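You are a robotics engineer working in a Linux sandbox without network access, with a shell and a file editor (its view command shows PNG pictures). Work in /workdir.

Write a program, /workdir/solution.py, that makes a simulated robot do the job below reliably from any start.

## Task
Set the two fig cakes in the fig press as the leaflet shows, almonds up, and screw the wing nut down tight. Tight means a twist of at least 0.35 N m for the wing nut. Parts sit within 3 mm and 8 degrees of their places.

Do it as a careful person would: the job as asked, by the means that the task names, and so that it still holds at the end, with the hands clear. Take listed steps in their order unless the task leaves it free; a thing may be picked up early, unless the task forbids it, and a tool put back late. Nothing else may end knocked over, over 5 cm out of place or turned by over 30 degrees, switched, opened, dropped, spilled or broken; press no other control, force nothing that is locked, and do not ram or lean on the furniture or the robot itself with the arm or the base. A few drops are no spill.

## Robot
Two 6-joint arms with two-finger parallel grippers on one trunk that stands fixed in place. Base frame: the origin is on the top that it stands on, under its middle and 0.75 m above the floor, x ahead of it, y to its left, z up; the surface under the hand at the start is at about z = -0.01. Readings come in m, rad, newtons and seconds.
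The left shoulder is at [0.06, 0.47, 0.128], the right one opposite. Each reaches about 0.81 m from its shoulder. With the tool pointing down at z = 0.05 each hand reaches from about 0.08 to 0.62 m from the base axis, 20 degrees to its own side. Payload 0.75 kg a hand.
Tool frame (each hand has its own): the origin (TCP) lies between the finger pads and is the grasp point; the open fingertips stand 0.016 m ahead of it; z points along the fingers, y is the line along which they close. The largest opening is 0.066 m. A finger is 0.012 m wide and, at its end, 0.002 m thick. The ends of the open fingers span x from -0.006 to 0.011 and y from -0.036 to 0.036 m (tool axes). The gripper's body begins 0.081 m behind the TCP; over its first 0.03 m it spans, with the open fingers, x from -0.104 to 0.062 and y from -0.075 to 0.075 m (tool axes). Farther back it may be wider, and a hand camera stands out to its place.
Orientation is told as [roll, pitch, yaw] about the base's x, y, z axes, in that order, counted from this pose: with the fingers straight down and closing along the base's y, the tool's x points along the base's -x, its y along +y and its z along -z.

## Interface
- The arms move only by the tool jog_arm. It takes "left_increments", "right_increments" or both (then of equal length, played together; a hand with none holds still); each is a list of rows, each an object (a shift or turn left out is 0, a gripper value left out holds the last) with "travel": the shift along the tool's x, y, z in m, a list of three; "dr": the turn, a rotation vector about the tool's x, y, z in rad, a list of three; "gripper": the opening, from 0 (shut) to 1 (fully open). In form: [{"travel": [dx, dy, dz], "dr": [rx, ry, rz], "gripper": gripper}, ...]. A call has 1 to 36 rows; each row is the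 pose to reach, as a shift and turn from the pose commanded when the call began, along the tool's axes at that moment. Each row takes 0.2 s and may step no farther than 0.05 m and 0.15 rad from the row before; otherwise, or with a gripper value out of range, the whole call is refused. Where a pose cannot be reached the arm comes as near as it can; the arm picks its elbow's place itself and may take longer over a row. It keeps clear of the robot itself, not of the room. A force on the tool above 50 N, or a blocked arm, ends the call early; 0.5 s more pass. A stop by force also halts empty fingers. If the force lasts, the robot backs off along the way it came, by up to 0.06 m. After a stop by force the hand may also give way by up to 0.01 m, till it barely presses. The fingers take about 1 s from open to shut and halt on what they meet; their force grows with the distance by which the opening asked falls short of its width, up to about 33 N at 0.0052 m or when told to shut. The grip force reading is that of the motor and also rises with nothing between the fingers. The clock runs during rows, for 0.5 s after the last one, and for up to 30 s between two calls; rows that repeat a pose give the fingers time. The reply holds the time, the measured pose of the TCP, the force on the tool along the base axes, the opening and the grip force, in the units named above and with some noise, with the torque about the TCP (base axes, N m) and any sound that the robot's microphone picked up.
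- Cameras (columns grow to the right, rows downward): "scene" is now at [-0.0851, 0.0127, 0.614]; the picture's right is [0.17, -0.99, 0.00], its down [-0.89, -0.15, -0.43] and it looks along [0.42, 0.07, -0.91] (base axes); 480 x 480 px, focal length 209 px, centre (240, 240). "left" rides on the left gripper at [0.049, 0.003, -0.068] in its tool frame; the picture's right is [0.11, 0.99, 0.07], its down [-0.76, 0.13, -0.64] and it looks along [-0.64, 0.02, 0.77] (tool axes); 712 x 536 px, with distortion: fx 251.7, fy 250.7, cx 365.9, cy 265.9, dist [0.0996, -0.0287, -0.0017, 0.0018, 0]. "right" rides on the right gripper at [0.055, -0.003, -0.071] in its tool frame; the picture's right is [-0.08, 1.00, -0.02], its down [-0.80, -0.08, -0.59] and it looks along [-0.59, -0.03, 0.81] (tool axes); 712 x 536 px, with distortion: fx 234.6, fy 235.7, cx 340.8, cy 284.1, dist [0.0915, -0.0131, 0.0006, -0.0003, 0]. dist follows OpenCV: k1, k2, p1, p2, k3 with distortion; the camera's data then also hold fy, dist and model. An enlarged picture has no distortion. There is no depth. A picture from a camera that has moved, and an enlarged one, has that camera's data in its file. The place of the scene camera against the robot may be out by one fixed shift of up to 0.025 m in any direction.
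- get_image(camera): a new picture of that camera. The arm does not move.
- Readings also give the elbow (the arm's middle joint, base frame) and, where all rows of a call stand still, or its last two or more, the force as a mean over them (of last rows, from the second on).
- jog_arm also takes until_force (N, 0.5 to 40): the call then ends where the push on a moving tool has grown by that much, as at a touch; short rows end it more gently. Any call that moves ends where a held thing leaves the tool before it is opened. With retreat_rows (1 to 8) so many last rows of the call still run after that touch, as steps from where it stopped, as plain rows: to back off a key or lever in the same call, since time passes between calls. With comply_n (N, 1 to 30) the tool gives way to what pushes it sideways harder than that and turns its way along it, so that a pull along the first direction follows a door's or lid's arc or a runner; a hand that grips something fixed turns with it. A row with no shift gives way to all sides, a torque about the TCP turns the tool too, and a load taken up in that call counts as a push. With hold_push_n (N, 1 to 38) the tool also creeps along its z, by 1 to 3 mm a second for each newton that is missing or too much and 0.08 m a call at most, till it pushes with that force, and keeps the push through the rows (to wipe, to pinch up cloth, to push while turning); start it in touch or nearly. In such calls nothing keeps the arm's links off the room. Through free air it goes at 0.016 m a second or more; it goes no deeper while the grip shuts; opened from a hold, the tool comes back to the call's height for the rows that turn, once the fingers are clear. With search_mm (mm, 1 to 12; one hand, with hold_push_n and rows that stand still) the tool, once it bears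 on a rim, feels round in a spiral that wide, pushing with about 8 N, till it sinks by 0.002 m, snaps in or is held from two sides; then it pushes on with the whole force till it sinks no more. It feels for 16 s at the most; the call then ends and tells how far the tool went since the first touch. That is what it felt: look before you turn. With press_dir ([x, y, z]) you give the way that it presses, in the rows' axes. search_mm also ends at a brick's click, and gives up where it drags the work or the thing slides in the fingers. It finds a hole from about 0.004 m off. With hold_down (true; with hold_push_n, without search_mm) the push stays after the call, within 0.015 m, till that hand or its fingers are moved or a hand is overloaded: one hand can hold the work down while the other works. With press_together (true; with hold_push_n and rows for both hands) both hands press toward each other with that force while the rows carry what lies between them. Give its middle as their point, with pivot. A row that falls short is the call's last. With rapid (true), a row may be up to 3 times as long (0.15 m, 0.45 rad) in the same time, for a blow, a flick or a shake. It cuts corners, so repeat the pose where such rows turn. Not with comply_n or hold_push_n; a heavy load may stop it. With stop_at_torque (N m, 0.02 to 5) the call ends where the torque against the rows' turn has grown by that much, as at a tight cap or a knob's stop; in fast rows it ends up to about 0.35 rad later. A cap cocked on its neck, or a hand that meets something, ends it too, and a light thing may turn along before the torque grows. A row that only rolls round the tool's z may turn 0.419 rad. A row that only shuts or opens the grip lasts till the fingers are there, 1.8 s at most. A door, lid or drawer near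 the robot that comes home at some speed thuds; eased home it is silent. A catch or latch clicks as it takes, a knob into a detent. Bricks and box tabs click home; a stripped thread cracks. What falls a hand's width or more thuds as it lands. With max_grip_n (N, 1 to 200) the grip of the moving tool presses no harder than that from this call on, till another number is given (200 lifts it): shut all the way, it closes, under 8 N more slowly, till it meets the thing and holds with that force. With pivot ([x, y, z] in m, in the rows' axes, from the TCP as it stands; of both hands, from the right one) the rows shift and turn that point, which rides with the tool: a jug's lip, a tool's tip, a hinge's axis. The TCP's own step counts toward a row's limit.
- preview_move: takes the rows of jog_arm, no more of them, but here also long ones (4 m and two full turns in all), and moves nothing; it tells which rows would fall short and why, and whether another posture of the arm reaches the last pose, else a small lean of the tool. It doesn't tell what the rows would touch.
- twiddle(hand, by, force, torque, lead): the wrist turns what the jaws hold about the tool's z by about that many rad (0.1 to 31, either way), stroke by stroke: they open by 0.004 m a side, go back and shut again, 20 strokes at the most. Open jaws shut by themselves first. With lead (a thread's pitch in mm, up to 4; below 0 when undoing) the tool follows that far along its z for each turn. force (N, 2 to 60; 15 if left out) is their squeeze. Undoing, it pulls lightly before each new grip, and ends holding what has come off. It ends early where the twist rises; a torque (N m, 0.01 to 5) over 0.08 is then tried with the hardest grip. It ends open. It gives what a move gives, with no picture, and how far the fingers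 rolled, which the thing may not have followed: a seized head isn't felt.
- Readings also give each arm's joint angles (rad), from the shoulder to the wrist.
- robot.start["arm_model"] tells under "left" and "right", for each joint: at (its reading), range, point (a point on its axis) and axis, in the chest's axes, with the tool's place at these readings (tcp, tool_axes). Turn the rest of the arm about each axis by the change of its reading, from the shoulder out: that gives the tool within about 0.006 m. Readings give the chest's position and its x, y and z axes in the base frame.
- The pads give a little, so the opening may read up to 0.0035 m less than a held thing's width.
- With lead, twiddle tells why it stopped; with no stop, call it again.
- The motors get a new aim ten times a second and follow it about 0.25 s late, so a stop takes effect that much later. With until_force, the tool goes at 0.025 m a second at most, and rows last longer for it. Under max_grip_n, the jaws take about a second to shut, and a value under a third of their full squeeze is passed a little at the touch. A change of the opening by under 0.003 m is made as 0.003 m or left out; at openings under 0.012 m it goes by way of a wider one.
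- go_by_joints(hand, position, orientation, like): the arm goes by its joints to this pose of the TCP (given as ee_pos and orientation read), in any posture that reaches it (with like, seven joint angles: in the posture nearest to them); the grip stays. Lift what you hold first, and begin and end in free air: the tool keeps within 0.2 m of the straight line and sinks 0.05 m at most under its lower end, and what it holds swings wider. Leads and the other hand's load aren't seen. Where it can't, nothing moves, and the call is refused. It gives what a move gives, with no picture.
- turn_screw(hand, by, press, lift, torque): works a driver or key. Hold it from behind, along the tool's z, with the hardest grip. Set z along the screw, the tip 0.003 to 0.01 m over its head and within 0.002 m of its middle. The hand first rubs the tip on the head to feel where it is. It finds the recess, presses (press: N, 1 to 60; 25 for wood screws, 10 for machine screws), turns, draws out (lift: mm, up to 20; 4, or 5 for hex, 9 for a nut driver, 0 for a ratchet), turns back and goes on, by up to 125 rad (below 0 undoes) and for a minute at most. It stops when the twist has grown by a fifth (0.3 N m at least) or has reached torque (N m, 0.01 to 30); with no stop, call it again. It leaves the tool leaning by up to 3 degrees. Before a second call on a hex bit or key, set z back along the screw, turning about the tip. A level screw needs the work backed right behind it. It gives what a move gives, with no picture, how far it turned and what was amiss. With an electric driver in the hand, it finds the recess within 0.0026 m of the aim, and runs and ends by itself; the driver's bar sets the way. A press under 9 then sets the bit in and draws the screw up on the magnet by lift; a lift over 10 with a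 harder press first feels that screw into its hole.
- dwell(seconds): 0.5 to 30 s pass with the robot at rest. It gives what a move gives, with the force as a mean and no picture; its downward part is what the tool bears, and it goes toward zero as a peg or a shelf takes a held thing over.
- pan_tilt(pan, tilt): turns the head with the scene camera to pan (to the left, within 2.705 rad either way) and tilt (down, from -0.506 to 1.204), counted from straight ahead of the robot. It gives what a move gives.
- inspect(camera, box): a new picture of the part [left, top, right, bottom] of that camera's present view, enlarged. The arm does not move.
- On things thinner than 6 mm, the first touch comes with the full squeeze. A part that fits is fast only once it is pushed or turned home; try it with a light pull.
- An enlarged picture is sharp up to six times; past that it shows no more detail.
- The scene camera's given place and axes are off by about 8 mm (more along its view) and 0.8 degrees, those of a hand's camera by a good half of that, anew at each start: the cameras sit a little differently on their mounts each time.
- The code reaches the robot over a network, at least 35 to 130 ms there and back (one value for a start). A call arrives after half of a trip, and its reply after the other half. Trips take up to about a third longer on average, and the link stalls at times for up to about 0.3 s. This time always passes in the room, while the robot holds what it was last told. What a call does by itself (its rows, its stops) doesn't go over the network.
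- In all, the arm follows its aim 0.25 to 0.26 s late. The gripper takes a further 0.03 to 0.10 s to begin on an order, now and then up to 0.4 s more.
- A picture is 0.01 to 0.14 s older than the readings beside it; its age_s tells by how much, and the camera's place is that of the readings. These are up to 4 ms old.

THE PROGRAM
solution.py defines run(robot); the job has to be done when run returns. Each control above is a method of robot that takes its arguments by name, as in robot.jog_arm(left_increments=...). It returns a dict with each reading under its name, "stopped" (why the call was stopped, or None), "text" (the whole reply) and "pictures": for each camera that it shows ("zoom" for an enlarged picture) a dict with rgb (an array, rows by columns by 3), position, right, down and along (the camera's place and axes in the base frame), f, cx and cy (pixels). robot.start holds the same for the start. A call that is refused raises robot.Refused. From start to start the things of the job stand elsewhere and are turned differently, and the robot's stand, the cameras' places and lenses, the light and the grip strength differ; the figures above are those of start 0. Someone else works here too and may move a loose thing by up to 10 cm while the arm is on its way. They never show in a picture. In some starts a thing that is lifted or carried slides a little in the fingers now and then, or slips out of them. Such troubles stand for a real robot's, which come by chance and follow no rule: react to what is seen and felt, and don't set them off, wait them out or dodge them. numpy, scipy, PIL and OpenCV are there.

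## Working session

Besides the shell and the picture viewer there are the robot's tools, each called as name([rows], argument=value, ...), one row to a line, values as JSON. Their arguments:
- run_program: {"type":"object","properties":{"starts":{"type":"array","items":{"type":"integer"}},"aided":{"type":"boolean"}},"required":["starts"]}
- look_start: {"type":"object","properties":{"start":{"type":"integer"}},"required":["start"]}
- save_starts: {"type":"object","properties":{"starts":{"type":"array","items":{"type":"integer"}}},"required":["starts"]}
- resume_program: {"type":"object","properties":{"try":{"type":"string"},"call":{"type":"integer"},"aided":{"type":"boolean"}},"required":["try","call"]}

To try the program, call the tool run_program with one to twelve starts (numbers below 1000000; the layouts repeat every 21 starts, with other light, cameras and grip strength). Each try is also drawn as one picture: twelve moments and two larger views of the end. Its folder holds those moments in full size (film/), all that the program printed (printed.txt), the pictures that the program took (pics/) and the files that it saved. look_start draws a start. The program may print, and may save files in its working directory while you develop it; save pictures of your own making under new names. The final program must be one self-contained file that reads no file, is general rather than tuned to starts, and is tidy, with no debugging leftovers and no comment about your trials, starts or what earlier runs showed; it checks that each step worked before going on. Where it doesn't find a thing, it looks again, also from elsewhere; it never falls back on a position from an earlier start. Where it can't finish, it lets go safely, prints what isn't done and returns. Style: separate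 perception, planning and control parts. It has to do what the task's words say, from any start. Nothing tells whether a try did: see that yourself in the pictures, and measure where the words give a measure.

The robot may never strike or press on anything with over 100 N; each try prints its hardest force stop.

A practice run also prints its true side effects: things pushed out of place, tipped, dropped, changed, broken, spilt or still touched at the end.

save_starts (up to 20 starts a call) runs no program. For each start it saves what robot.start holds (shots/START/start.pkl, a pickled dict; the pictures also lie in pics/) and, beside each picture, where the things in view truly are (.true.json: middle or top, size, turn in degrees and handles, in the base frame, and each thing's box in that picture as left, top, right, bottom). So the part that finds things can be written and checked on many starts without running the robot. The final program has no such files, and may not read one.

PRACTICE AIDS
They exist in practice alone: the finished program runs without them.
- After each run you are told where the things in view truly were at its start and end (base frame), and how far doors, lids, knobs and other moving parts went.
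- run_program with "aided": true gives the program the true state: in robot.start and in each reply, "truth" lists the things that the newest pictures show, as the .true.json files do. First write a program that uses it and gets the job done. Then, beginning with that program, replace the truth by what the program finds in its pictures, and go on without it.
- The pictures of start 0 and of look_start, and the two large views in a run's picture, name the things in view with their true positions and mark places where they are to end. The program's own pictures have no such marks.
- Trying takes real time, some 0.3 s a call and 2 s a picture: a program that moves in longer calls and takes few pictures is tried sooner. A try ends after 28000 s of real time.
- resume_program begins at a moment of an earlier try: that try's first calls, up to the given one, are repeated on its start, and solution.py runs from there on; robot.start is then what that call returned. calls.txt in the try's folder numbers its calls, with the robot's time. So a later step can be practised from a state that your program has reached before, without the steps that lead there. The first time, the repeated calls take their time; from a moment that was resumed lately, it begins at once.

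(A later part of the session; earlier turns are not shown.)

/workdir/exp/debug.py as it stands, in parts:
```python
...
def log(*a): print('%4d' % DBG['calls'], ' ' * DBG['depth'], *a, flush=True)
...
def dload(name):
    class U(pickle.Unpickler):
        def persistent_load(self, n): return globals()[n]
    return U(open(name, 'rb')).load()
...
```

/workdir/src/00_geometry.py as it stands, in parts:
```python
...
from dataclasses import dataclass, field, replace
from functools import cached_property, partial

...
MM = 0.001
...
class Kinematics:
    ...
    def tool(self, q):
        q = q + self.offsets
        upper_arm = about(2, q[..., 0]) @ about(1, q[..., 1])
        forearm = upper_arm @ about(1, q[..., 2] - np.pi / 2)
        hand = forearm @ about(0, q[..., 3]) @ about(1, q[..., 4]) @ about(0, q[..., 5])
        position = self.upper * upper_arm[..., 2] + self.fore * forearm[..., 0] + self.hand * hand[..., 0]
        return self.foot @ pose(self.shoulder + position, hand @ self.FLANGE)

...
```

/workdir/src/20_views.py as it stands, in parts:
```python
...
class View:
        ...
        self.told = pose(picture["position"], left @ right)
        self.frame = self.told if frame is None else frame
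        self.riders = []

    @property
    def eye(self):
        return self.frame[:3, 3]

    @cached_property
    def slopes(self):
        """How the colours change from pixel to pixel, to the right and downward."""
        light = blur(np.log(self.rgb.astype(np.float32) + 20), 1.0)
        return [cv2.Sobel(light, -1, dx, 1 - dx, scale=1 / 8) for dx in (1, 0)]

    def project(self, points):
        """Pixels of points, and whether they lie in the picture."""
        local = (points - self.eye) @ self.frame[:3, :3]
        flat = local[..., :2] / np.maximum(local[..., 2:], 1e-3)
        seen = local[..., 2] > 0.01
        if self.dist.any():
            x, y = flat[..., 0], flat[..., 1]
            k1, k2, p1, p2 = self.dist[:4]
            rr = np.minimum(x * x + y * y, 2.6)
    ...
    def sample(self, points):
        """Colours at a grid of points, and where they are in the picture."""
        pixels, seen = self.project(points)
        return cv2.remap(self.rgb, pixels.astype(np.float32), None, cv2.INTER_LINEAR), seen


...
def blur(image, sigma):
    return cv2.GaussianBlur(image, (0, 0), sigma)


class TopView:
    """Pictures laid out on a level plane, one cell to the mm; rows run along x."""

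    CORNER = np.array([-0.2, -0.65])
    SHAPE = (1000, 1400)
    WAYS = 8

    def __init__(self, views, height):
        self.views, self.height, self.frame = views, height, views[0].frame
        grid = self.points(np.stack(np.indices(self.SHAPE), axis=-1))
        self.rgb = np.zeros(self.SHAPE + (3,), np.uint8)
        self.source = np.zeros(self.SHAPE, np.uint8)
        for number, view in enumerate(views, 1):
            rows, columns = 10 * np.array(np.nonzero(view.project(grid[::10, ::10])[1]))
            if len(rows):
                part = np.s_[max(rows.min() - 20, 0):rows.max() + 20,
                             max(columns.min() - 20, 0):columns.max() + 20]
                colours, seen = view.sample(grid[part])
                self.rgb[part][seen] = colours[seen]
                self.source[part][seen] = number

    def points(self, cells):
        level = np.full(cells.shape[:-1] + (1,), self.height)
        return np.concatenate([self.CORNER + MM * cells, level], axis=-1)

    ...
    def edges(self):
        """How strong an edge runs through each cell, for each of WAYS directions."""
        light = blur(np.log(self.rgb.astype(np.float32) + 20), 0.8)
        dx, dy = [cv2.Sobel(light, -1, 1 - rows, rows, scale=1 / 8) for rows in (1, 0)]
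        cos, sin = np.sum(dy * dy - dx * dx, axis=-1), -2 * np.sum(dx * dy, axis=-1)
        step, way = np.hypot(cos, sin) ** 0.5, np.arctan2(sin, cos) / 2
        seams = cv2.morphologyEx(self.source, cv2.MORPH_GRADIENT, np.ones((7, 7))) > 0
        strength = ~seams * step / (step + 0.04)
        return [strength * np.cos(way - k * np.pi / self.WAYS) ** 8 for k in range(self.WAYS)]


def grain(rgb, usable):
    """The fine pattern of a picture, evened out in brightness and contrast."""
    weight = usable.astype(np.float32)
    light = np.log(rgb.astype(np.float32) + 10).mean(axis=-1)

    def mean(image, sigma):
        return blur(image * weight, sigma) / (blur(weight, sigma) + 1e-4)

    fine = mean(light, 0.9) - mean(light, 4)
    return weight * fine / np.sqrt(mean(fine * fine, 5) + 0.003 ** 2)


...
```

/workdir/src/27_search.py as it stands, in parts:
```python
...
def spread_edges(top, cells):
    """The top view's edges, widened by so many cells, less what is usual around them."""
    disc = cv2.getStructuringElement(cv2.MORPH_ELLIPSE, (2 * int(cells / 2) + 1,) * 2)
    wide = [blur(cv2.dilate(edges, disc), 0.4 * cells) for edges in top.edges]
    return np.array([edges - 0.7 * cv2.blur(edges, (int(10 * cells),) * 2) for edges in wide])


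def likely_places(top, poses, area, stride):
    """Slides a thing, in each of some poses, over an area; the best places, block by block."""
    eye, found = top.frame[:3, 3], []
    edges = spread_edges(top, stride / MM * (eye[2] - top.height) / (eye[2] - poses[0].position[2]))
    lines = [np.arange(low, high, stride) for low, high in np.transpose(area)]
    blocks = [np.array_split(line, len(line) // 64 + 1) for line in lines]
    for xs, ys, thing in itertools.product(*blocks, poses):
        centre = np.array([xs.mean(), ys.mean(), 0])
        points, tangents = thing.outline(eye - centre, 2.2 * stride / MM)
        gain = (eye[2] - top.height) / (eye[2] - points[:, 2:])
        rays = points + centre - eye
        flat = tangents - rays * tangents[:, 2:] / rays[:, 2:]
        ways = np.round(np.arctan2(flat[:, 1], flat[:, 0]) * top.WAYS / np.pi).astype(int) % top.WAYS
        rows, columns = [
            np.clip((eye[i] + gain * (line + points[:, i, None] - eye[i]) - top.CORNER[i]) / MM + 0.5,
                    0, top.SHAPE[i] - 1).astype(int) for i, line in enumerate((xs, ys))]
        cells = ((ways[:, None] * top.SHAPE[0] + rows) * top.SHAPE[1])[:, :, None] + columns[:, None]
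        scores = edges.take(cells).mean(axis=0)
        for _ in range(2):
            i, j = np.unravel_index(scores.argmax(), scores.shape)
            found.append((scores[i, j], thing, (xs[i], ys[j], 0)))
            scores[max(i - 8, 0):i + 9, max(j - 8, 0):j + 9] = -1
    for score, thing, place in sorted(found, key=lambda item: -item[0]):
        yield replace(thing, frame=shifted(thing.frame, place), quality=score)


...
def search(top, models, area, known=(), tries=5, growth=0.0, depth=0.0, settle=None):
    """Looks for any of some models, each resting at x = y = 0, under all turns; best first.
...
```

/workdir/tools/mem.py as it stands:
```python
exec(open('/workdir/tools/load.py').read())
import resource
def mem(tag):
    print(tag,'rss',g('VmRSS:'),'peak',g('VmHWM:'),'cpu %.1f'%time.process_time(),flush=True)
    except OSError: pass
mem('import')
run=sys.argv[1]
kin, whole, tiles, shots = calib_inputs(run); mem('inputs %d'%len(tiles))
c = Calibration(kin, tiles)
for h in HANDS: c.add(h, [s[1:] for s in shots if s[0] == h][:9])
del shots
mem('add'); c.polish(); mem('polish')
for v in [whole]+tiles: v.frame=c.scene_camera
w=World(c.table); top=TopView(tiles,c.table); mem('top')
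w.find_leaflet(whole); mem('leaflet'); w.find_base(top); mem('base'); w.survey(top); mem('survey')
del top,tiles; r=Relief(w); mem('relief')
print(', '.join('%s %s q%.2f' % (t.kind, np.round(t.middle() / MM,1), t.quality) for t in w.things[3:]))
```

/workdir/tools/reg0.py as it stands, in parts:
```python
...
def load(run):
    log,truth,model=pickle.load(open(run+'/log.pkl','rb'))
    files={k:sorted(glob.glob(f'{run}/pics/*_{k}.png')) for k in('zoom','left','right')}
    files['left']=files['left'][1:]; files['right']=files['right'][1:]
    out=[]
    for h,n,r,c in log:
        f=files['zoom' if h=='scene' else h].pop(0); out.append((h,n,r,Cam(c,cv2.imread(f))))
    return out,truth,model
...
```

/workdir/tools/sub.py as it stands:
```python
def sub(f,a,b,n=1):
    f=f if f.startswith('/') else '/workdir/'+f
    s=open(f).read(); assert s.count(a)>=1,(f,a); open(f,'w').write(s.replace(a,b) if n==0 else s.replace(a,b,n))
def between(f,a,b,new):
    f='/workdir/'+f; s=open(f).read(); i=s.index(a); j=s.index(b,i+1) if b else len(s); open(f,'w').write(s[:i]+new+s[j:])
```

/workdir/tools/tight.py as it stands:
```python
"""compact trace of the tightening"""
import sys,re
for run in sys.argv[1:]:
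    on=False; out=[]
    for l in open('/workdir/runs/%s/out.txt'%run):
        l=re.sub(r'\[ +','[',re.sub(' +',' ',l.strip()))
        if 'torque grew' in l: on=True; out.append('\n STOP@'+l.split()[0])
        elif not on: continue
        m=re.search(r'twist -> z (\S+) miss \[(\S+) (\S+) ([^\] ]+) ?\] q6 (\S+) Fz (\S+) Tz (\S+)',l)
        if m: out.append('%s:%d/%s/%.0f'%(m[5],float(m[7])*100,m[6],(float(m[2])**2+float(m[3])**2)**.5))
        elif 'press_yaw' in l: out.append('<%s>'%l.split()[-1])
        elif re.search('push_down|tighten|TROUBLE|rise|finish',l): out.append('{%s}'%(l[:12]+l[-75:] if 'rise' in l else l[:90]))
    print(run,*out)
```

```bash
cd /workdir && cat src/25_fit.py
```

```text
# ======================================================================================
# Perception: fitting a shape to the edges in pictures
# ======================================================================================

def find_edges(view, pixels, normals, reach, most=6):
    """Colour steps across each outline point: their offsets in pixels and strengths, 0 to 1."""
    offsets = np.arange(-int(reach) - 2, int(reach) + 3)
    spots = (pixels[:, None] + offsets[:, None] * normals[:, None]).astype(np.float32)
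    dx, dy = [cv2.remap(slope, spots, None, cv2.INTER_LINEAR) for slope in view.slopes]
    nx, ny = normals[:, 0, None, None], normals[:, 1, None, None]
    across = np.linalg.norm(dx * nx + dy * ny, axis=-1)
    along = np.linalg.norm(dy * nx - dx * ny, axis=-1)[:, 1:-1]
    before, here, after = across[:, :-2], across[:, 1:-1], across[:, 2:]
    step = np.maximum(here - 1.5 * along, 0) * (here > before) * (here >= after)
    places = offsets[1:-1] + np.clip(0.5 * (before - after) / (before - 2 * here + after - 1e-9), -1, 1)
    best = np.argsort(-step, axis=1)[:, :most]
    step = np.take_along_axis(step, best, axis=1)
    return np.take_along_axis(places, best, axis=1), step / (step + 0.015)


def outline_evidence(thing, view, others, reach, spacing):
    """For each outline point in sight: how it moves with the thing, and the edges found near it.

    Moves are a shift, a turn and a growth about the thing's middle. Offsets are in m.
    """
    points, tangents = thing.outline(view.eye, spacing)
    seen = view.project(points)[1]
    for other in others:
        seen &= ~other.hides(points, view.eye)
    for rider in view.riders:
        seen &= ~rider.hides(points, view.eye, 0.8)
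    points, tangents = points[seen], tangents[seen]
    if len(points) < 4:
        return None
    pixels = view.project(points)[0]
    flow = (view.project(points[:, None] + 1e-5 * np.eye(3))[0] - pixels[:, None]) / 1e-5
    normals = unit(np.einsum("ni,nij->nj", tangents, flow))[:, ::-1] * (1, -1)
    push = np.einsum("nij,nj->ni", flow, normals)
    pixel = 1 / np.linalg.norm(push, axis=1)
    push, arms = unit(push), points - thing.middle()
    moves = np.column_stack([push, np.cross(arms, push), np.sum(arms * push, axis=1)])
    places, strengths = find_edges(view, pixels, normals, max(reach / np.median(pixel), 3))
    return moves, places * pixel[:, None], strengths, pixel


def moved(thing, step):
    middle = thing.middle()
    rotation, growth = turn(step[3:6]), 1 + step[6]
    position = middle + step[:3] + growth * rotation @ (thing.position - middle)
    return replace(thing, frame=pose(position, rotation @ thing.frame[:3, :3]),
                   scale=thing.scale * growth)


def best_random_step(moves, places, strengths, home, width, tolerance, rng):
    """Searches, with shrinking random steps, for the step that lays most points on edges."""
    best = np.zeros(moves.shape[1])
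    span = np.abs(places).max() + 3 * tolerance
    marks = np.linspace(-span, span, 161)
    for shrink, count in ((1.0, 3000), (0.45, 800), (0.2, 800), (0.1, 400)):
        blurred = tolerance * (0.4 + 1.2 * shrink)
        table = np.max(strengths[..., None] * np.exp(
            -0.5 * ((places[..., None] - marks) / blurred) ** 2), axis=1)
        steps = np.vstack([best, best + width * shrink * rng.normal(size=(count, len(best)))])
        slots = np.clip((steps @ moves.T + span) * (80 / span) + 0.5, 0, 160).astype(int)
        scores = table[np.arange(len(table)), slots].mean(axis=1)
        best = steps[np.argmax(scores - 0.002 * np.sum((steps - home) ** 2, axis=1))]
    return best


def fit(thing, views, freedom, others=(), points=350, in_sight=0.15):
    """Moves a thing until its outline lies on the pictures' edges.

    Each row of freedom is a likely error of the first guess: a shift, a turn and a growth.
    The quality of the result is the share of its outline that edges bear out.
    """
    rng = np.random.default_rng(0)
    others = [other for other in others if other is not thing]
    spacing = max(len(thing.outline(views[0].eye, 2.0)[0]) * 2.0 / points, 0.5)
    points = len(thing.outline(views[0].eye, spacing)[0])
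    doubt = np.linalg.norm(freedom * ([1] * 3 + [0.7 * thing.radius()] * 4), axis=1).max()
    gone, quality = np.zeros(len(freedom)), 0.0
    for width in (1.0, 0.35, 0.12, 0.0, 0.0):
        found = [outline_evidence(thing, view, others, 3 * width * doubt + 1.2 * MM, spacing)
                 for view in views]
        if not any(found):
            return replace(thing, quality=0.0)
        moves, places, strengths, pixel = joined([part for part in found if part])
        moves, step = moves @ freedom.T, np.zeros(len(freedom))
        fine = np.hypot(0.6 * pixel, 0.15 * MM)
        if width:
            tolerance = max(0.3 * width * doubt, np.median(fine))
            step = best_random_step(moves, places, strengths, -gone, width, tolerance, rng)
        for loose in (2.0, 1.5, 1.0, 1.0) if width < 0.2 else ():
            misses = places - (moves @ step)[:, None]
            support = strengths * np.exp(-0.5 * (misses / (loose * fine[:, None])) ** 2)
            miss = np.take_along_axis(misses, support.argmax(axis=1)[:, None], axis=1)[:, 0]
            weighted = moves.T * support.max(axis=1) / fine ** 2 * 0.3
            step = step + np.linalg.solve(weighted @ moves + np.eye(len(step)),
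                                          weighted @ miss - gone - step)
            quality = support.max(axis=1).sum() / max(len(miss), in_sight * points)
        thing, gone = moved(thing, step @ freedom), gone + step
    return replace(thing, quality=quality)


def freedom(level=0.0, height=0.0, tilt=0.0, yaw=0.0, growth=0.0):
    rows = np.diag([level, level, height, tilt, tilt, yaw, growth])
    return rows[rows.any(axis=1)]


def along_sight(thing, camera, length):
    """The freedom of a thing to be nearer to a camera, or farther from it."""
    return np.append(length * unit(thing.middle() - camera[:3, 3]), np.zeros(4))


def best_fit(guesses, views, doubt, others=()):
    """The one of several first guesses that the pictures bear out best."""
    return max((fit(guess, views, doubt, others, points=200) for guess in guesses),
               key=lambda found: found.quality)


def with_almonds(cake, views):
    """The cake, turned end for end and about its axis so that its almonds lie as they are seen."""
    ends = [cake, cake.at(cake.frame @ pose(CAKE_TOP * cake.scale * MM * UP, about(0, np.pi)))]
    near, view = max(itertools.product(ends, views),
                     key=lambda pair: pair[0].frame[:3, 2] @ unit(pair[1].eye - cake.middle()))
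    angles = np.arange(0, 360, 6) * DEG
    colours = view.sample(near.outward(about(2, angles) @ (ALMOND_RING, 0, CAKE_TOP))[None])[0][0]
    wave = np.mean(np.log(colours + 10.0).mean(axis=-1) * np.exp(5j * angles))
    if abs(wave) < 0.05:
        return ends[near is cake]
    return near.at(near.frame @ pose(rotation=about(2, np.angle(wave) / 5)))
```

```bash
cd /workdir && python3 - <<'E'
exec(open('tools/sub.py').read())
f='src/20_views.py'
sub(f,'''    @cached_property
    def slopes(self):
        """How the colours change from pixel to pixel, to the right and downward."""
        light = blur(np.log(self.rgb.astype(np.float32) + 20), 1.0)
        return [cv2.Sobel(light, -1, dx, 1 - dx, scale=1 / 8) for dx in (1, 0)]

''','')
sub(f,'''    return cv2.GaussianBlur(image, (0, 0), sigma)
''','''    return cv2.GaussianBlur(image, (0, 0), sigma)


def slopes(image, sigma):
    """How the colours change from pixel to pixel, to the right and downward."""
    light = blur(np.log(image.astype(np.float32) + 20), sigma)
    return [cv2.Sobel(light, -1, dx, 1 - dx, scale=1 / 8) for dx in (1, 0)]


@lru_cache(maxsize=4)
def slopes_of(view):
    return slopes(view.rgb, 1.0)
''')
between(f,'        grid = self.points(np.stack(np.indices(self.SHAPE), axis=-1))','    def points(self, cells):','''        self.rgb = np.zeros(self.SHAPE + (3,), np.uint8)
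        self.source = np.zeros(self.SHAPE, np.uint8)
        cells = np.stack(np.indices(self.SHAPE, np.int16), axis=-1)
        for number, view in enumerate(views, 1):
            rows, columns = 10 * np.array(np.nonzero(view.project(self.points(cells[::10, ::10]))[1]))
            for row in range(max(rows.min() - 20, 0), min(rows.max() + 20, len(cells)), 100) if len(rows) else ():
                part = np.s_[row:row + 100, max(columns.min() - 20, 0):columns.max() + 20]
                colours, seen = view.sample(self.points(cells[part]))
                self.rgb[part][seen] = colours[seen]
                self.source[part][seen] = number

''')
between(f,'''        """How strong an edge runs through each cell, for each of WAYS directions."""''','def grain(','''        """How strong an edge runs through each cell, and its direction."""
        cos = sin = 0
        for channel in cv2.split(self.rgb):
            dy, dx = slopes(channel, 0.8)
            cos, sin = cos + dy * dy - dx * dx, sin - 2 * dx * dy
        step = np.hypot(cos, sin) ** 0.5
        seams = cv2.morphologyEx(self.source, cv2.MORPH_GRADIENT, np.ones((7, 7))) > 0
        return ~seams * step / (step + 0.04), np.arctan2(sin, cos) / 2


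''')
between('src/27_search.py','''    """The top view's edges, widened by''','def likely_places','''    """The top view's edges in each direction, widened by so many cells, less what is usual around them."""
    disc = cv2.getStructuringElement(cv2.MORPH_ELLIPSE, (2 * int(cells / 2) + 1,) * 2)
    strength, direction = top.edges
    spread = np.empty((top.WAYS, *top.SHAPE), np.float32)
    for way in range(top.WAYS):
        wide = blur(cv2.dilate(strength * cv2.pow(np.cos(direction - way * np.pi / top.WAYS), 8), disc), 0.4 * cells)
        spread[way] = wide - 0.7 * cv2.blur(wide, (int(10 * cells),) * 2)
    return spread


''')
sub('src/25_fit.py','for slope in view.slopes]','for slope in slopes_of(view)]')
sub('src/00_geometry.py','from functools import cached_property, partial','from functools import cached_property, lru_cache')
E
grep -n "partial" src/*.py; OMP_NUM_THREADS=1 python3 tools/mem.py 030_start29;  python3 tools/mem.py 030_start29 | head -9
```

```text
import rss 93 peak 94 cpu 0.4
inputs 15 rss 130 peak 130 cpu 0.7
add rss 181 peak 213 cpu 17.5
polish rss 217 peak 293 cpu 23.0
top rss 217 peak 217 cpu 23.2
leaflet rss 249 peak 291 cpu 24.6
base rss 249 peak 291 cpu 28.3
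survey rss 249 peak 292 cpu 40.4
relief rss 205 peak 249 cpu 40.5
leaflet [519.7 389.4 130.7] q0.49, fig board [ 152.  -182.2   -1.4] q0.59, peg board [322.1 346.9  -2.6] q0.59, pegs [317.4 377.8   8.8] q0.00, bar [ 393.4 -117.1   -2.5] q0.85, mould [ 99.4 306.2  15.5] q0.68, mould [ 312.6 -148.4   16.4] q0.64, cake [ 163.6 -139.8   16.4] q0.68, cake [ 164.  -231.    16.1] q0.66, follower [ 301.8 -240.4   12.3] q0.50, follower [171.6 333.2  13.6] q0.49, nut [355.7 283.8  10.3] q0.51, washer [325.7 349.5  10.7] q0.66, spring [315.9 422.2  15.6] q0.48, base [216.1  69.4  71.6] q0.60
import rss 93 peak 93 cpu 0.5
inputs 15 rss 130 peak 130 cpu 0.9
add rss 182 peak 213 cpu 27.1
polish rss 218 peak 294 cpu 34.1
top rss 218 peak 218 cpu 34.4
leaflet rss 249 peak 292 cpu 36.1
base rss 250 peak 292 cpu 41.0
survey rss 250 peak 293 cpu 59.9
relief rss 206 peak 250 cpu 60.0Exception ignored on flushing sys.stdout:
BrokenPipeError: [Errno 32] Broken pipe
```

```bash
cd /workdir && awk '$1>=762 && $1<=830' runs/030_start21/out.txt | cut -c1-200; python3 tools/tight.py 030_start14 030_start16 030_start17 030_start40| cut -c1-230; grep "push_down" runs/030_start14/out.txt | sed -n 5,12p
```

```text
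 762   press_down -> 0.1 | 174:0.2/-0.3/3 172:0.4/-0.3/4 170:0.5/0.3/4 168:0.3/-0.1/3 164:0.6/0.2/4 160:0.4/-0.3/4 156:0.4/-0.1/4 155:0.4/0.1/3 F=[ 1.2 -0.1  3.4]
 768   rise ->  | 158:0.7/-3.7/-4 162:0.3/-1.0/-5 168:0.4/-0.8/-5 177:0.5/-1.5/-6 180:0.7/-0.3/-5 F=[ 2.5 -2.7 -4.7]
 776   fit#100 washer q=0.77 d=[ 0.2 -0.2 -1.2] r=[-1.  0. -0.]
 776   holds washer True [ 0.2 -0.2 -1.2] tilt 0.9 spin -90.0
 776  fill ======== nut 0  t=1022 cpu=91
 776    TROUBLE there is no way to move the nut 
 785   fit#101 nut q=0.61 d=[-1.   0.6  4. ] r=[ 0.   0.  -0.3]
 785   next_move -> right cost 3.1 lean 0 w 20.3 to [204.    0.   -9.8]
 788   fit#102 nut q=0.58 d=[-0.3  0.   0. ] r=[0. 0. 0.]
 788   fit#103 nut q=0.58 d=[-0.3  0.   0. ] r=[0. 0. 0.]
 804   approach ->  | 56:0.9/0.6/3 50:0.8/1.4/4 46:0.7/0.3/4 44:0.4/0.8/3 40:0.8/-0.0/3 36:0.4/-0.5/3 32:0.5/-0.2/4 28:0.5/0.3/4 24:0.5/0.6/3 23:0.9/-1.0/3 22:0.9/0.0/4 21:0.7/0.9/4 20:1.6/-0.2/4 19:0
 805   grip -> w=18.8 f=22.5
 809   rise ->  | 22:1.8/-2.1/-6 26:0.6/-1.0/-6 32:0.4/-1.5/-6 39:0.3/-0.7/-6 F=[ 1.8  0.4 -6.2]
 811    fit#104 nut q=0.66 d=[ 0.5 -0.  -0.1] r=[0.1 0.7 0.4]
 811    fit#105 nut q=0.65 d=[ 0.6 -0.  -0.1] r=[0.2 0.7 0.4]
 811   see_load -> [(array([0.1, 0. , 5.6]), array([ -0.9,  -0.2, -57.3]), 'w', 18.8)]
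 815    fit#106 nut q=0.68 d=[-0. -0. -0.] r=[ 0.2  0.3 -0. ]
 815    fit#107 nut q=0.68 d=[ 0.  -0.  -0.1] r=[0.1 0.3 0.1]
 815   see_load -> [(array([ 0.1, -0. ,  5.6]), array([ -1.2,  -0. , -57.3]), 'w', 18.8)]
 821   approach ->  | 29:0.2/-0.7/0 23:0.1/0.1/3 19:0.9/0.4/3 17:0.4/0.0/3 14:1.1/0.1/2 F=[1.4 0.2 2. ]
 825   press_down -> 2.4 | 12:1.0/-0.1/2 10:1.4/0.1/4 8:1.3/2.0/7 7:0.7/2.4/10 F=[-1.2 -4.3 10.3]
030_start14 
 STOP@967 75:-18/2/0 {968 push_down Tz -0.16 Fz 2} {969 push_down -> Tz 0.00 Fz 31 miss [-0.3 -0.2 0.3]} <-0.2> 77:19/24/0 81:22/24/0 84:31/24/0 88:33/24/0 92:35/24/0 <-0.1> 95:33/25/1 98:35/24/1 102:35/21/1 <-0.1> 106:38/27/1 109
 STOP@1051 -57:-16/2/0 {1052 push_down Tz -0.11 Fz 0} {1053 push_down -> Tz -0.09 Fz 27 miss [-0.2 -0.3 0. ]} <-1.0> -55:25/27/1 -52:33/26/1 -48:30/25/1 -44:33/25/2 -39:19/24/2 <-1.0> -35:10/22/3 -33:40/25/3 -31:72/23/3 -31:85/23/
030_start16 
 STOP@1030 -34:-11/2/0 {1031 push_down Tz -0.12 Fz 1} {1032 push_down -> Tz -0.05 Fz 28 miss [0.1 -0.4 0.8]} <-0.0> -32:20/22/1 -28:19/23/1 -24:19/26/1 -21:26/22/1 -17:22/25/1 -13:27/23/1 -9:31/22/1 -5:27/24/2 -1:25/25/2 3:28/23/2
030_start17 
 STOP@1009 19:-10/1/0 {1010 push_down Tz -0.15 Fz 0} {1011 push_down -> Tz 0.02 Fz 23 miss [-0.2 -0.1 2.9]} <-0.0> 21:24/20/0 25:24/21/0 29:25/20/0 32:28/23/1 37:31/19/1 40:32/28/1 44:28/26/1 <-0.1> 48:33/28/1 52:28/26/2 57:19/24/
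030_start40 
 STOP@1124 -62:-10/2/0 {1125 push_down Tz -0.07 Fz -0} {1126 push_down -> Tz -0.04 Fz 32 miss [0.4 -0.3 0.5]} <-0.0> -60:22/30/0 -57:23/26/0 -53:30/26/1 -49:35/26/1 -46:38/27/1 -42:39/25/1 -39:38/24/1 <0.0> -35:34/24/1 -31:30/28/2
 880   push_down Tz 0.00 Fz 2
 881   push_down -> Tz -0.06 Fz 8 miss [-0.  -0.4  3.2]
 882   push_down Tz 0.05 Fz 10
 883   push_down -> Tz 0.03 Fz -8 miss [ 0.4 -0.1  2.8]
 891   push_down Tz 0.00 Fz -0
 892   push_down -> Tz -0.04 Fz 10 miss [ 0.2 -0.1  0.2]
 893   push_down Tz 0.07 Fz 15
 894   push_down -> Tz 0.04 Fz -0 miss [-0.2 -0.5  0.7]
```

```bash
cd /workdir && awk '$1>=350 && $1<=430' runs/030_start16/out.txt | cut -c1-330 | grep -v "approach\|press_down"; OMP_NUM_THREADS=1 python3 - <<'E'
exec(open('tools/load.py').read())
job,_,_=dload('runs/030_start16/ck_363.pkl'); print(job.arms['right'].tool[:3,3]/MM)
E
grep -h "held thing left\|slipped out" runs/0[012]*/out.txt | cut -c1-150; grep -c "holds" runs/030*/out.txt | tr '\n' ' '
```

```text
 355   grip -> w=47.7 f=3.4
 359   rise ->  | 39:1.6/-2.4/-8 43:0.9/-1.9/-7 49:0.8/-1.3/-7 56:0.6/-0.3/-6 F=[-0.2  0.8 -6.3]
 361    fit#45 cake q=0.23 d=[ 2.  -0.   0.9] r=[-0.4 -1.8 -0.5]
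 361    fit#46 cake q=0.64 d=[ 1.  -0.2  6.6] r=[ 0.3 -0.3 -4.2]
 361    fit#47 cake q=0.65 d=[-0. -0.  0.] r=[-0.  -0.1 -0.5]
 361   see_load -> [(array([ 2.7, -0.3, 23.8]), array([  1. ,   0.6, -57.3]), 'w', 49.099999999999994)]
 362    !! jog_arm {'stopped': 'stopped in row 19 (right hand): the held thing left the tool; the commanded pose is now the measured one'}
 363    TROUBLE the cake slipped out of the right hand 
 363   recover 
 390  recover -> scale 1.075 table -8.3 leaflet [560 309 135] t0 q0.47, fig board [ 142 -204   -3] t0 q0.59, peg board [377 388  -4] t0 q0.72, pegs [394 419   9] t0 q0.00, bar [432 -97  -1] t0 q0.86, follower [ 278 -205   17] t0 q0.54, follower [242 312  16] t0 q0.48, nut [344 307  15] t0 q0.67, washer [377 388  15] t0 q0.69, sp
 390  fill ======== cake -70  t=653 cpu=77
 390   next_move -> right cost 6.9 lean 40 w 53.8 to [196.6  14.8  29.3]
 397   fit#48 cake q=0.48 d=[-0.4 -0.2  0. ] r=[-0.  -0.   0.4]
 397   fit#49 cake q=0.56 d=[-0.3 -0.1 -0. ] r=[ 2.2 22.1  0.3]
 397   fit#50 cake q=0.56 d=[-0.  0.  0.] r=[ 0.   0.3 -0.1]
 397   fit#51 cake q=0.56 d=[ 0.  0. -0.] r=[ 0. -0.  0.]
 397   fit#52 cake q=0.56 d=[ 0.  0. -0.] r=[0. 0. 0.]
 397   next_move -> right cost 6.9 lean 50 w 53.8 to [196.6  14.8  29.3]
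 400   fit#53 cake q=0.60 d=[-0.  -0.1  0. ] r=[0. 0. 0.]
 400   fit#54 cake q=0.60 d=[-0.  -0.1  0. ] r=[0. 0. 0.]
 422   grip -> w=47.7 f=4.0
 426   rise ->  | 30:3.3/-3.4/-5 34:2.0/-2.4/-6 40:0.8/-1.4/-6 47:0.9/-1.3/-6 F=[-0.7  0.6 -6.3]
 428    fit#55 cake q=0.60 d=[-0.2 -0.1  0. ] r=[-0.4 -0.3  0.4]
 428    fit#56 cake q=0.61 d=[-0.2 -0.1  0. ] r=[-0.6 -0.3  0.4]
 428   see_load -> [(array([-6.2, -0.4, 15.2]), array([ 44.4,   1.5, -36.2]), 'w', 47.699999999999996)]
[240.3 -35.8 130.3]
 448    !! jog_arm {'stopped': 'stopped in row 2 (right hand): the held thing left the tool; the commanded pose is now the measured one'}
Setback: the follower slipped out of the right hand.
 448  recover TROUBLE Trouble('the follower slipped out of the right hand') 39:0.4/-2.1 43:0.3/-0.9 49:0.8/-1.1
runs/030_start13/out.txt:0 runs/030_start14/out.txt:10 runs/030_start16/out.txt:10 runs/030_start17/out.txt:10 runs/030_start18/out.txt:10 runs/030_start21/out.txt:10 runs/030_start22/out.txt:0 runs/030_start23/out.txt:10 runs/030_start25/out.txt:10 runs/030_start26/out.txt:10 runs/030_start29/out.txt:0 runs/030_start40/out.txt:10 
```

```bash
cd /workdir && cat > tools/slides.py <<'E'
import re,sys,glob,numpy as np
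for f in sorted(sum((glob.glob('/workdir/runs/%s*/out.txt'%a) for a in sys.argv[1:]),[])):
    L=open(f).read().split('\n'); out=[]
    for i,l in enumerate(L):
        if 'see_load ->' in l:
            c=l.split()[0]; fits=[m for m in L[max(i-6,0):i] if m.split()[:1]==[c] and 'fit#' in m]
            P=[re.search(r'fit#\d+ (\w+) q=(\S+) d=\[(.*?)\] r=\[(.*?)\]',m).groups() for m in fits]
            p=max(P[:2],key=lambda p:float(p[1])); d=np.array(p[2].split(),float); r=np.array(p[3].split(),float)
            if np.linalg.norm(d)>2.5 or np.linalg.norm(r[:2])>5 or float(p[1])<0.42: out.append('%s %s q%s d%s r%s'%(c,p[0],p[1],d,r))
    if out: print(f.split('/')[-2],'; '.join(out))
E
python3 tools/slides.py 026 027 030; grep -h "holds" runs/0{26,27,30}*/out.txt | python3 -c "
import sys,re,numpy as np,collections
D=collections.defaultdict(list)
for l in sys.stdin:
    m=re.search(r'holds (\w+) (\w+) \[(.*?)\] tilt (\S+) spin (\S+)',l); D[m[1]].append([*map(float,m[3].split()),float(m[4]),float(m[5])])
np.set_printoptions(precision=1,suppress=True)
for k,v in D.items(): v=np.array(v); print(k,len(v),'xy',np.hypot(v[:,0],v[:,1]).max().round(1),'z',v[:,2].min(),v[:,2].max(),'tilt',np.minimum(v[:,3],180-v[:,3]).max().round(1),'spin',np.abs(v[:,4]).max())"
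```

```text
026_start6 657 spring q0.91 d[-2.5 -0.1  0. ] r[ 0.3 -0.4 -0.1]
027_start11 745 washer q0.83 d[ 0.1 -0.   2.8] r[-0.   0.4 -0. ]
027_start12 573 bar q0.79 d[1.  0.  2.6] r[-0.  -0.1 -0. ]
027_start13 194 mould q0.76 d[0.7 0.1 3.1] r[-0.3  4.4 -0.1]
030_start16 361 cake q0.64 d[ 1.  -0.2  6.6] r[ 0.3 -0.3 -4.2]
030_start23 119 mould q0.66 d[-0.2 -0.1  6. ] r[0.5 1.9 0.1]
030_start25 510 follower q0.62 d[0.7 0.  3.5] r[-0.1  0.  -0.1]; 575 bar q0.85 d[ 1.3 -0.   4.1] r[-0. -0.  0.]
mould 38 xy 0.9 z -1.0 0.9 tilt 1.1 spin 89.7
cake 38 xy 2.8 z 1.2 2.6 tilt 2.5 spin 89.7
follower 36 xy 1.4 z -0.1 1.1 tilt 1.2 spin 0.6
bar 18 xy 1.5 z -2.1 0.3 tilt 1.6 spin 0.5
spring 17 xy 1.3 z -1.9 0.0 tilt 1.2 spin 89.8
washer 17 xy 1.2 z -2.0 -0.4 tilt 1.2 spin 90.0
nut 17 xy 0.9 z -2.7 0.8 tilt 1.9 spin 1.4
```

```bash
cd /workdir && ls && wc -l src/*.py && cat build.sh && cat src/60_skills.py
```

```text
__pycache__
build.sh
exp
pics
runs
shots
solution.py
src
src_bak_019
start0
tools
   152 src/00_geometry.py
   152 src/05_solids.py
    86 src/10_parts.py
   270 src/20_views.py
   133 src/25_fit.py
    87 src/27_search.py
   150 src/30_world.py
   354 src/40_plan.py
    56 src/45_leaflet.py
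   252 src/50_control.py
    68 src/55_cameras.py
   211 src/60_skills.py
   169 src/70_press.py
   154 src/80_job.py
  2294 total
#!/bin/bash
cd /workdir; cat src/*.py "$@" > solution.py; python3 -m py_compile solution.py
# ======================================================================================
# Control: looking at, taking and leaving parts
# ======================================================================================

GRIP_FORCES = {"mould": 25, "cake": 4.5, "follower": 25, "bar": 200, "spring": 20, "washer": 20, "nut": 25}


class Worker:
    """Both arms, the cameras and what is known of the table."""

    def __init__(self, robot):
        self.arms = {hand: Arm(robot, hand) for hand in HANDS}
        self.cameras = Cameras(robot)
        self.world = None

    def planner(self, thing):
        return Planner(self.world, {hand: arm.kin for hand, arm in self.arms.items()}, thing)

    def park(self, arm):
        if arm.parked:
            return
        home = pose(arm.kin.shoulder * LEVEL + (0.18, 0, 0.33), TOOL_DOWN)
        if self.world:
            self.travel(arm, home)
        else:
            out = (arm.tool[:3, 3] - arm.kin.shoulder) * LEVEL
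            back = min(0.3 - np.linalg.norm(out), 0) * unit(out)
            arm.slide(raised(shifted(arm.tool, back), 0.33 - arm.tool[2, 3]), pace=0.03)
        arm.jump(home)
        arm.parked = True

    def take_turn(self, hand):
        """Gets the other arm out of the way."""
        for arm in self.arms.values():
            if arm.hand != hand:
                self.park(arm)
        return self.arms[hand]

    def travel(self, arm, tool, relief=None):
        arm.wrist_trim[:], arm.height_trim = 0, max(arm.height_trim, 0)
        arm.follow(route(arm.kin, arm.wanted, tool, relief or Relief(self.world), arm.points()))

    def calibrate(self, tiles):
        calibration = Calibration({hand: arm.told for hand, arm in self.arms.items()}, tiles)
        for hand, arm in self.arms.items():
            arm.open_to(OPENING)
            shots = []
            for posture in CALIBRATION_POSTURES:
                arm.swing(lookout(arm.kin, *posture))
                arm.rest()
                shots.append((arm.angles, self.cameras.picture(hand)))
            self.park(arm)
            if calibration.add(hand, shots) < 5:
                raise Trouble(f"the {hand} hand's camera could not be calibrated")
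        calibration.polish()
        self.cameras.calibration = calibration
        for hand, arm in self.arms.items():
            arm.kin = calibration.true_arm(hand)

    def neighbours(self, thing):
        return [other for other in self.world.things if other is not thing and other.kind in (*HOLDS, "base")
                and np.linalg.norm(other.middle() - thing.middle()) < 0.2]

    @staticmethod
    def with_riders(arm, views):
        for view in views:
            view.riders = [rider.at(arm.tool @ rider.frame) for rider in arm.riders()]
        return views

    def glance(self, arm, thing, border=12 * MM):
        """A picture of a thing from where the hand is."""
        return self.with_riders(arm, [self.cameras.close_up(arm, thing.corners(), border)])[0]

    def look(self, arm, thing, tool, border=12 * MM):
        """Pictures of a thing from places near a tool pose."""
        relief, views = Relief(self.world), []
        for place in viewpoints(arm.kin, tool, self.cameras.on_hand(arm.hand), thing, arm.riders(),
                                self.neighbours(thing), relief, arm.points()):
            self.travel(arm, place, relief)
            views.append(self.glance(arm, thing, border))
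        return views

    def refit(self, thing, views, doubt, known=None, may_lean=False):
        """The thing as pictures show it; a much wider doubt is tried too, and kept if it fits better.

        Where the thing is only a guess at a known one, that one is given too.
        """
        others = self.neighbours(known or thing)
        found = fit(thing, views, doubt, others)
        if found.quality < 0.6:
            wide = np.vstack([2.5 * doubt, freedom(tilt=7 * DEG * may_lean)])
            strayed = fit(thing, views, wide, others)
            if strayed.quality > found.quality + 0.06:
                found = fit(strayed, views, wide / 3, others)
        latest = found if len(views) == 1 else fit(found, views[-1:], freedom(level=0.3 * MM), others, points=150)
        if found.quality < 0.33 or latest.quality < 0.25:
            raise Trouble(f"the {thing.kind} is not where it was expected")
        return found

    def recognise(self, thing, views, doubt, known=None):
        """Refits a part that may lean or, if it is a cake, lie the other way up."""
        found = self.refit(thing, views, doubt, known, may_lean=True)
        if thing.kind == "cake":
            found = self.refit(with_almonds(found, views), views, doubt / 2, known or thing)
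        return found

    def locate(self, arm, thing, tool):
        """Finds a loose part exactly, by the camera of the hand that is to take it at a tool pose."""
        doubt = np.vstack([freedom(level=2 * MM, height=1 * MM, yaw=3 * DEG),
                           along_sight(thing, self.cameras.calibration.scene_camera, 4 * MM)])
        arm.open_to(OPENING)
        views = self.look(arm, thing, raised(tool, 45 * MM), 20 * MM)
        try:
            thing.frame = self.recognise(thing, views, doubt).frame
        except Trouble:
            self.world.doubt(thing)
            raise

    def see_load(self, arm):
        """Finds how the load sits in the fingers now."""
        view = self.cameras.close_up(arm, carry(arm.tool, arm.load.corners()), 10 * MM)
        squash = (arm.width / MM + 0.6) / (CAKE_WIDTH * arm.load.scale) if arm.load.kind == "cake" else 1.0
        view.frame = stretched(self.cameras.calibration.mount(arm.hand), np.array([1, min(squash, 1), 1]))
        view.riders = [Thing("hand", hand_shape(arm.width / min(squash, 1)), pose())]
        doubt = np.diag([1 * MM, 0.3 * MM, 0.6 * MM, 0.5 * DEG, 2 * DEG, 0.7 * DEG, 0])[:6]
        found = fit(arm.load, [view], doubt)
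        slipped = fit(arm.load, [view], doubt * [[4], [1], [8], [2], [6], [2]])
        if slipped.quality > found.quality + 0.04:
            found = fit(slipped, [view], doubt)
        if found.quality < 0.42:
            swivels = pose(PAD, about(1, np.arange(-75, 76, 15) * DEG)) @ pose(-PAD) @ arm.load.frame
            swivelled = fit(best_fit(map(arm.load.at, swivels), [view], 4 * doubt), [view], doubt)
            found = swivelled if swivelled.quality > found.quality + 0.08 else found
        if found.quality < 0.3:
            raise Trouble(f"the {found.kind} is not seen in the {arm.hand} hand")
        arm.load = found

    def take(self, arm, thing, grasp):
        tool = thing.frame @ grasp.frame
        over = thing.corners()[:, 2].max() - carry(tool, hand_points(grasp.opening))[:, 2].min()
        self.travel(arm, raised(tool, over + 15 * MM))
        thing.frame = self.refit(thing, [self.glance(arm, thing)], freedom(level=0.7 * MM)).frame
        tool = thing.frame @ grasp.frame
        arm.open_to(grasp.opening)
        try:
            arm.approach(tool, free=over + 3 * MM)
            arm.grip(GRIP_FORCES[thing.kind])
            if not 0.9 * grasp.width - 3.5 * MM < arm.width < grasp.width + 3 * MM:
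                arm.open_to(grasp.opening)
                raise Trouble(f"the fingers did not close on the {thing.kind}")
        except Trouble:
            self.world.failed_grips.append(tool)
            raise
        arm.hold(thing.at(shifted(inverse(arm.tool) @ thing.frame, (0, -(inverse(arm.tool) @ tool)[1, 3], 0))))
        self.world.loose.remove(thing)
        arm.rise(20 * MM)
        self.see_load(arm)

    def back_out(self, arm):
        """Rises until the hand and its load are clear of everything."""
        arm.rest()
        lift = Relief(self.world).travel_lift(arm.goal, arm.points())
        if lift > 1 * MM:
            arm.rise(lift)

    def tool_for(self, arm, seat):
        """The tool's pose that leaves the load at a seat, or as near over it as the hand can come."""
        roomy = replace(seat, drop=seat.drop + 2 * MM)
        return self.planner(arm.load.at(seat.frame)).best_tool(arm.hand, roomy, arm.grasp())

    @staticmethod
    def fall(arm, tool, seat):
        return arm.load.at(tool @ arm.load.frame).middle()[2] - arm.load.at(seat.frame).middle()[2]

    def let_go(self, arm):
        """Opens the fingers, and tells where the load then is."""
        thing = arm.load.at(arm.tool @ arm.load.frame)
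        if arm.miss()[2] < -1.5 * MM:
            arm.height_trim -= arm.miss()[2] + 0.5 * MM
            arm.slide(arm.goal)
        arm.open_to(min(arm.width + 13 * MM, OPENING))
        self.world.loose.append(thing)
        arm.rise(25 * MM)
        return thing

    def set_down(self, arm, seat):
        """Leaves the load on the table."""
        self.travel(arm, raised(self.tool_for(arm, seat), 20 * MM))
        self.see_load(arm)
        tool = self.tool_for(arm, seat)
        self.travel(arm, raised(tool, 20 * MM))
        arm.approach(raised(tool, 5 * MM), free=3 * MM, within=2 * MM)
        fall, frame = self.fall(arm, tool, seat), tool @ arm.load.frame
        arm.press_down(raised(tool, -1.5 * MM * (fall < 0.5 * MM)), gentle=10 * MM)
        self.let_go(arm).frame = raised(frame, -fall)

    def put_away(self, arm):
        """Leaves the load on the table; by feel alone if it cannot be placed by sight."""
        try:
            self.set_down(arm, self.planner(arm.load).place_near(arm.hand, arm.tool, arm.grasp()))
        except Trouble:
            self.back_out(arm)
        if arm.load:
            tool = self.planner(arm.load).open_ground(arm.hand)
            self.travel(arm, raised(tool, 0.1))
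            arm.press_down(tool)
            arm.give_way()
            arm.open_to(OPENING)
            arm.rise(0.07)
```

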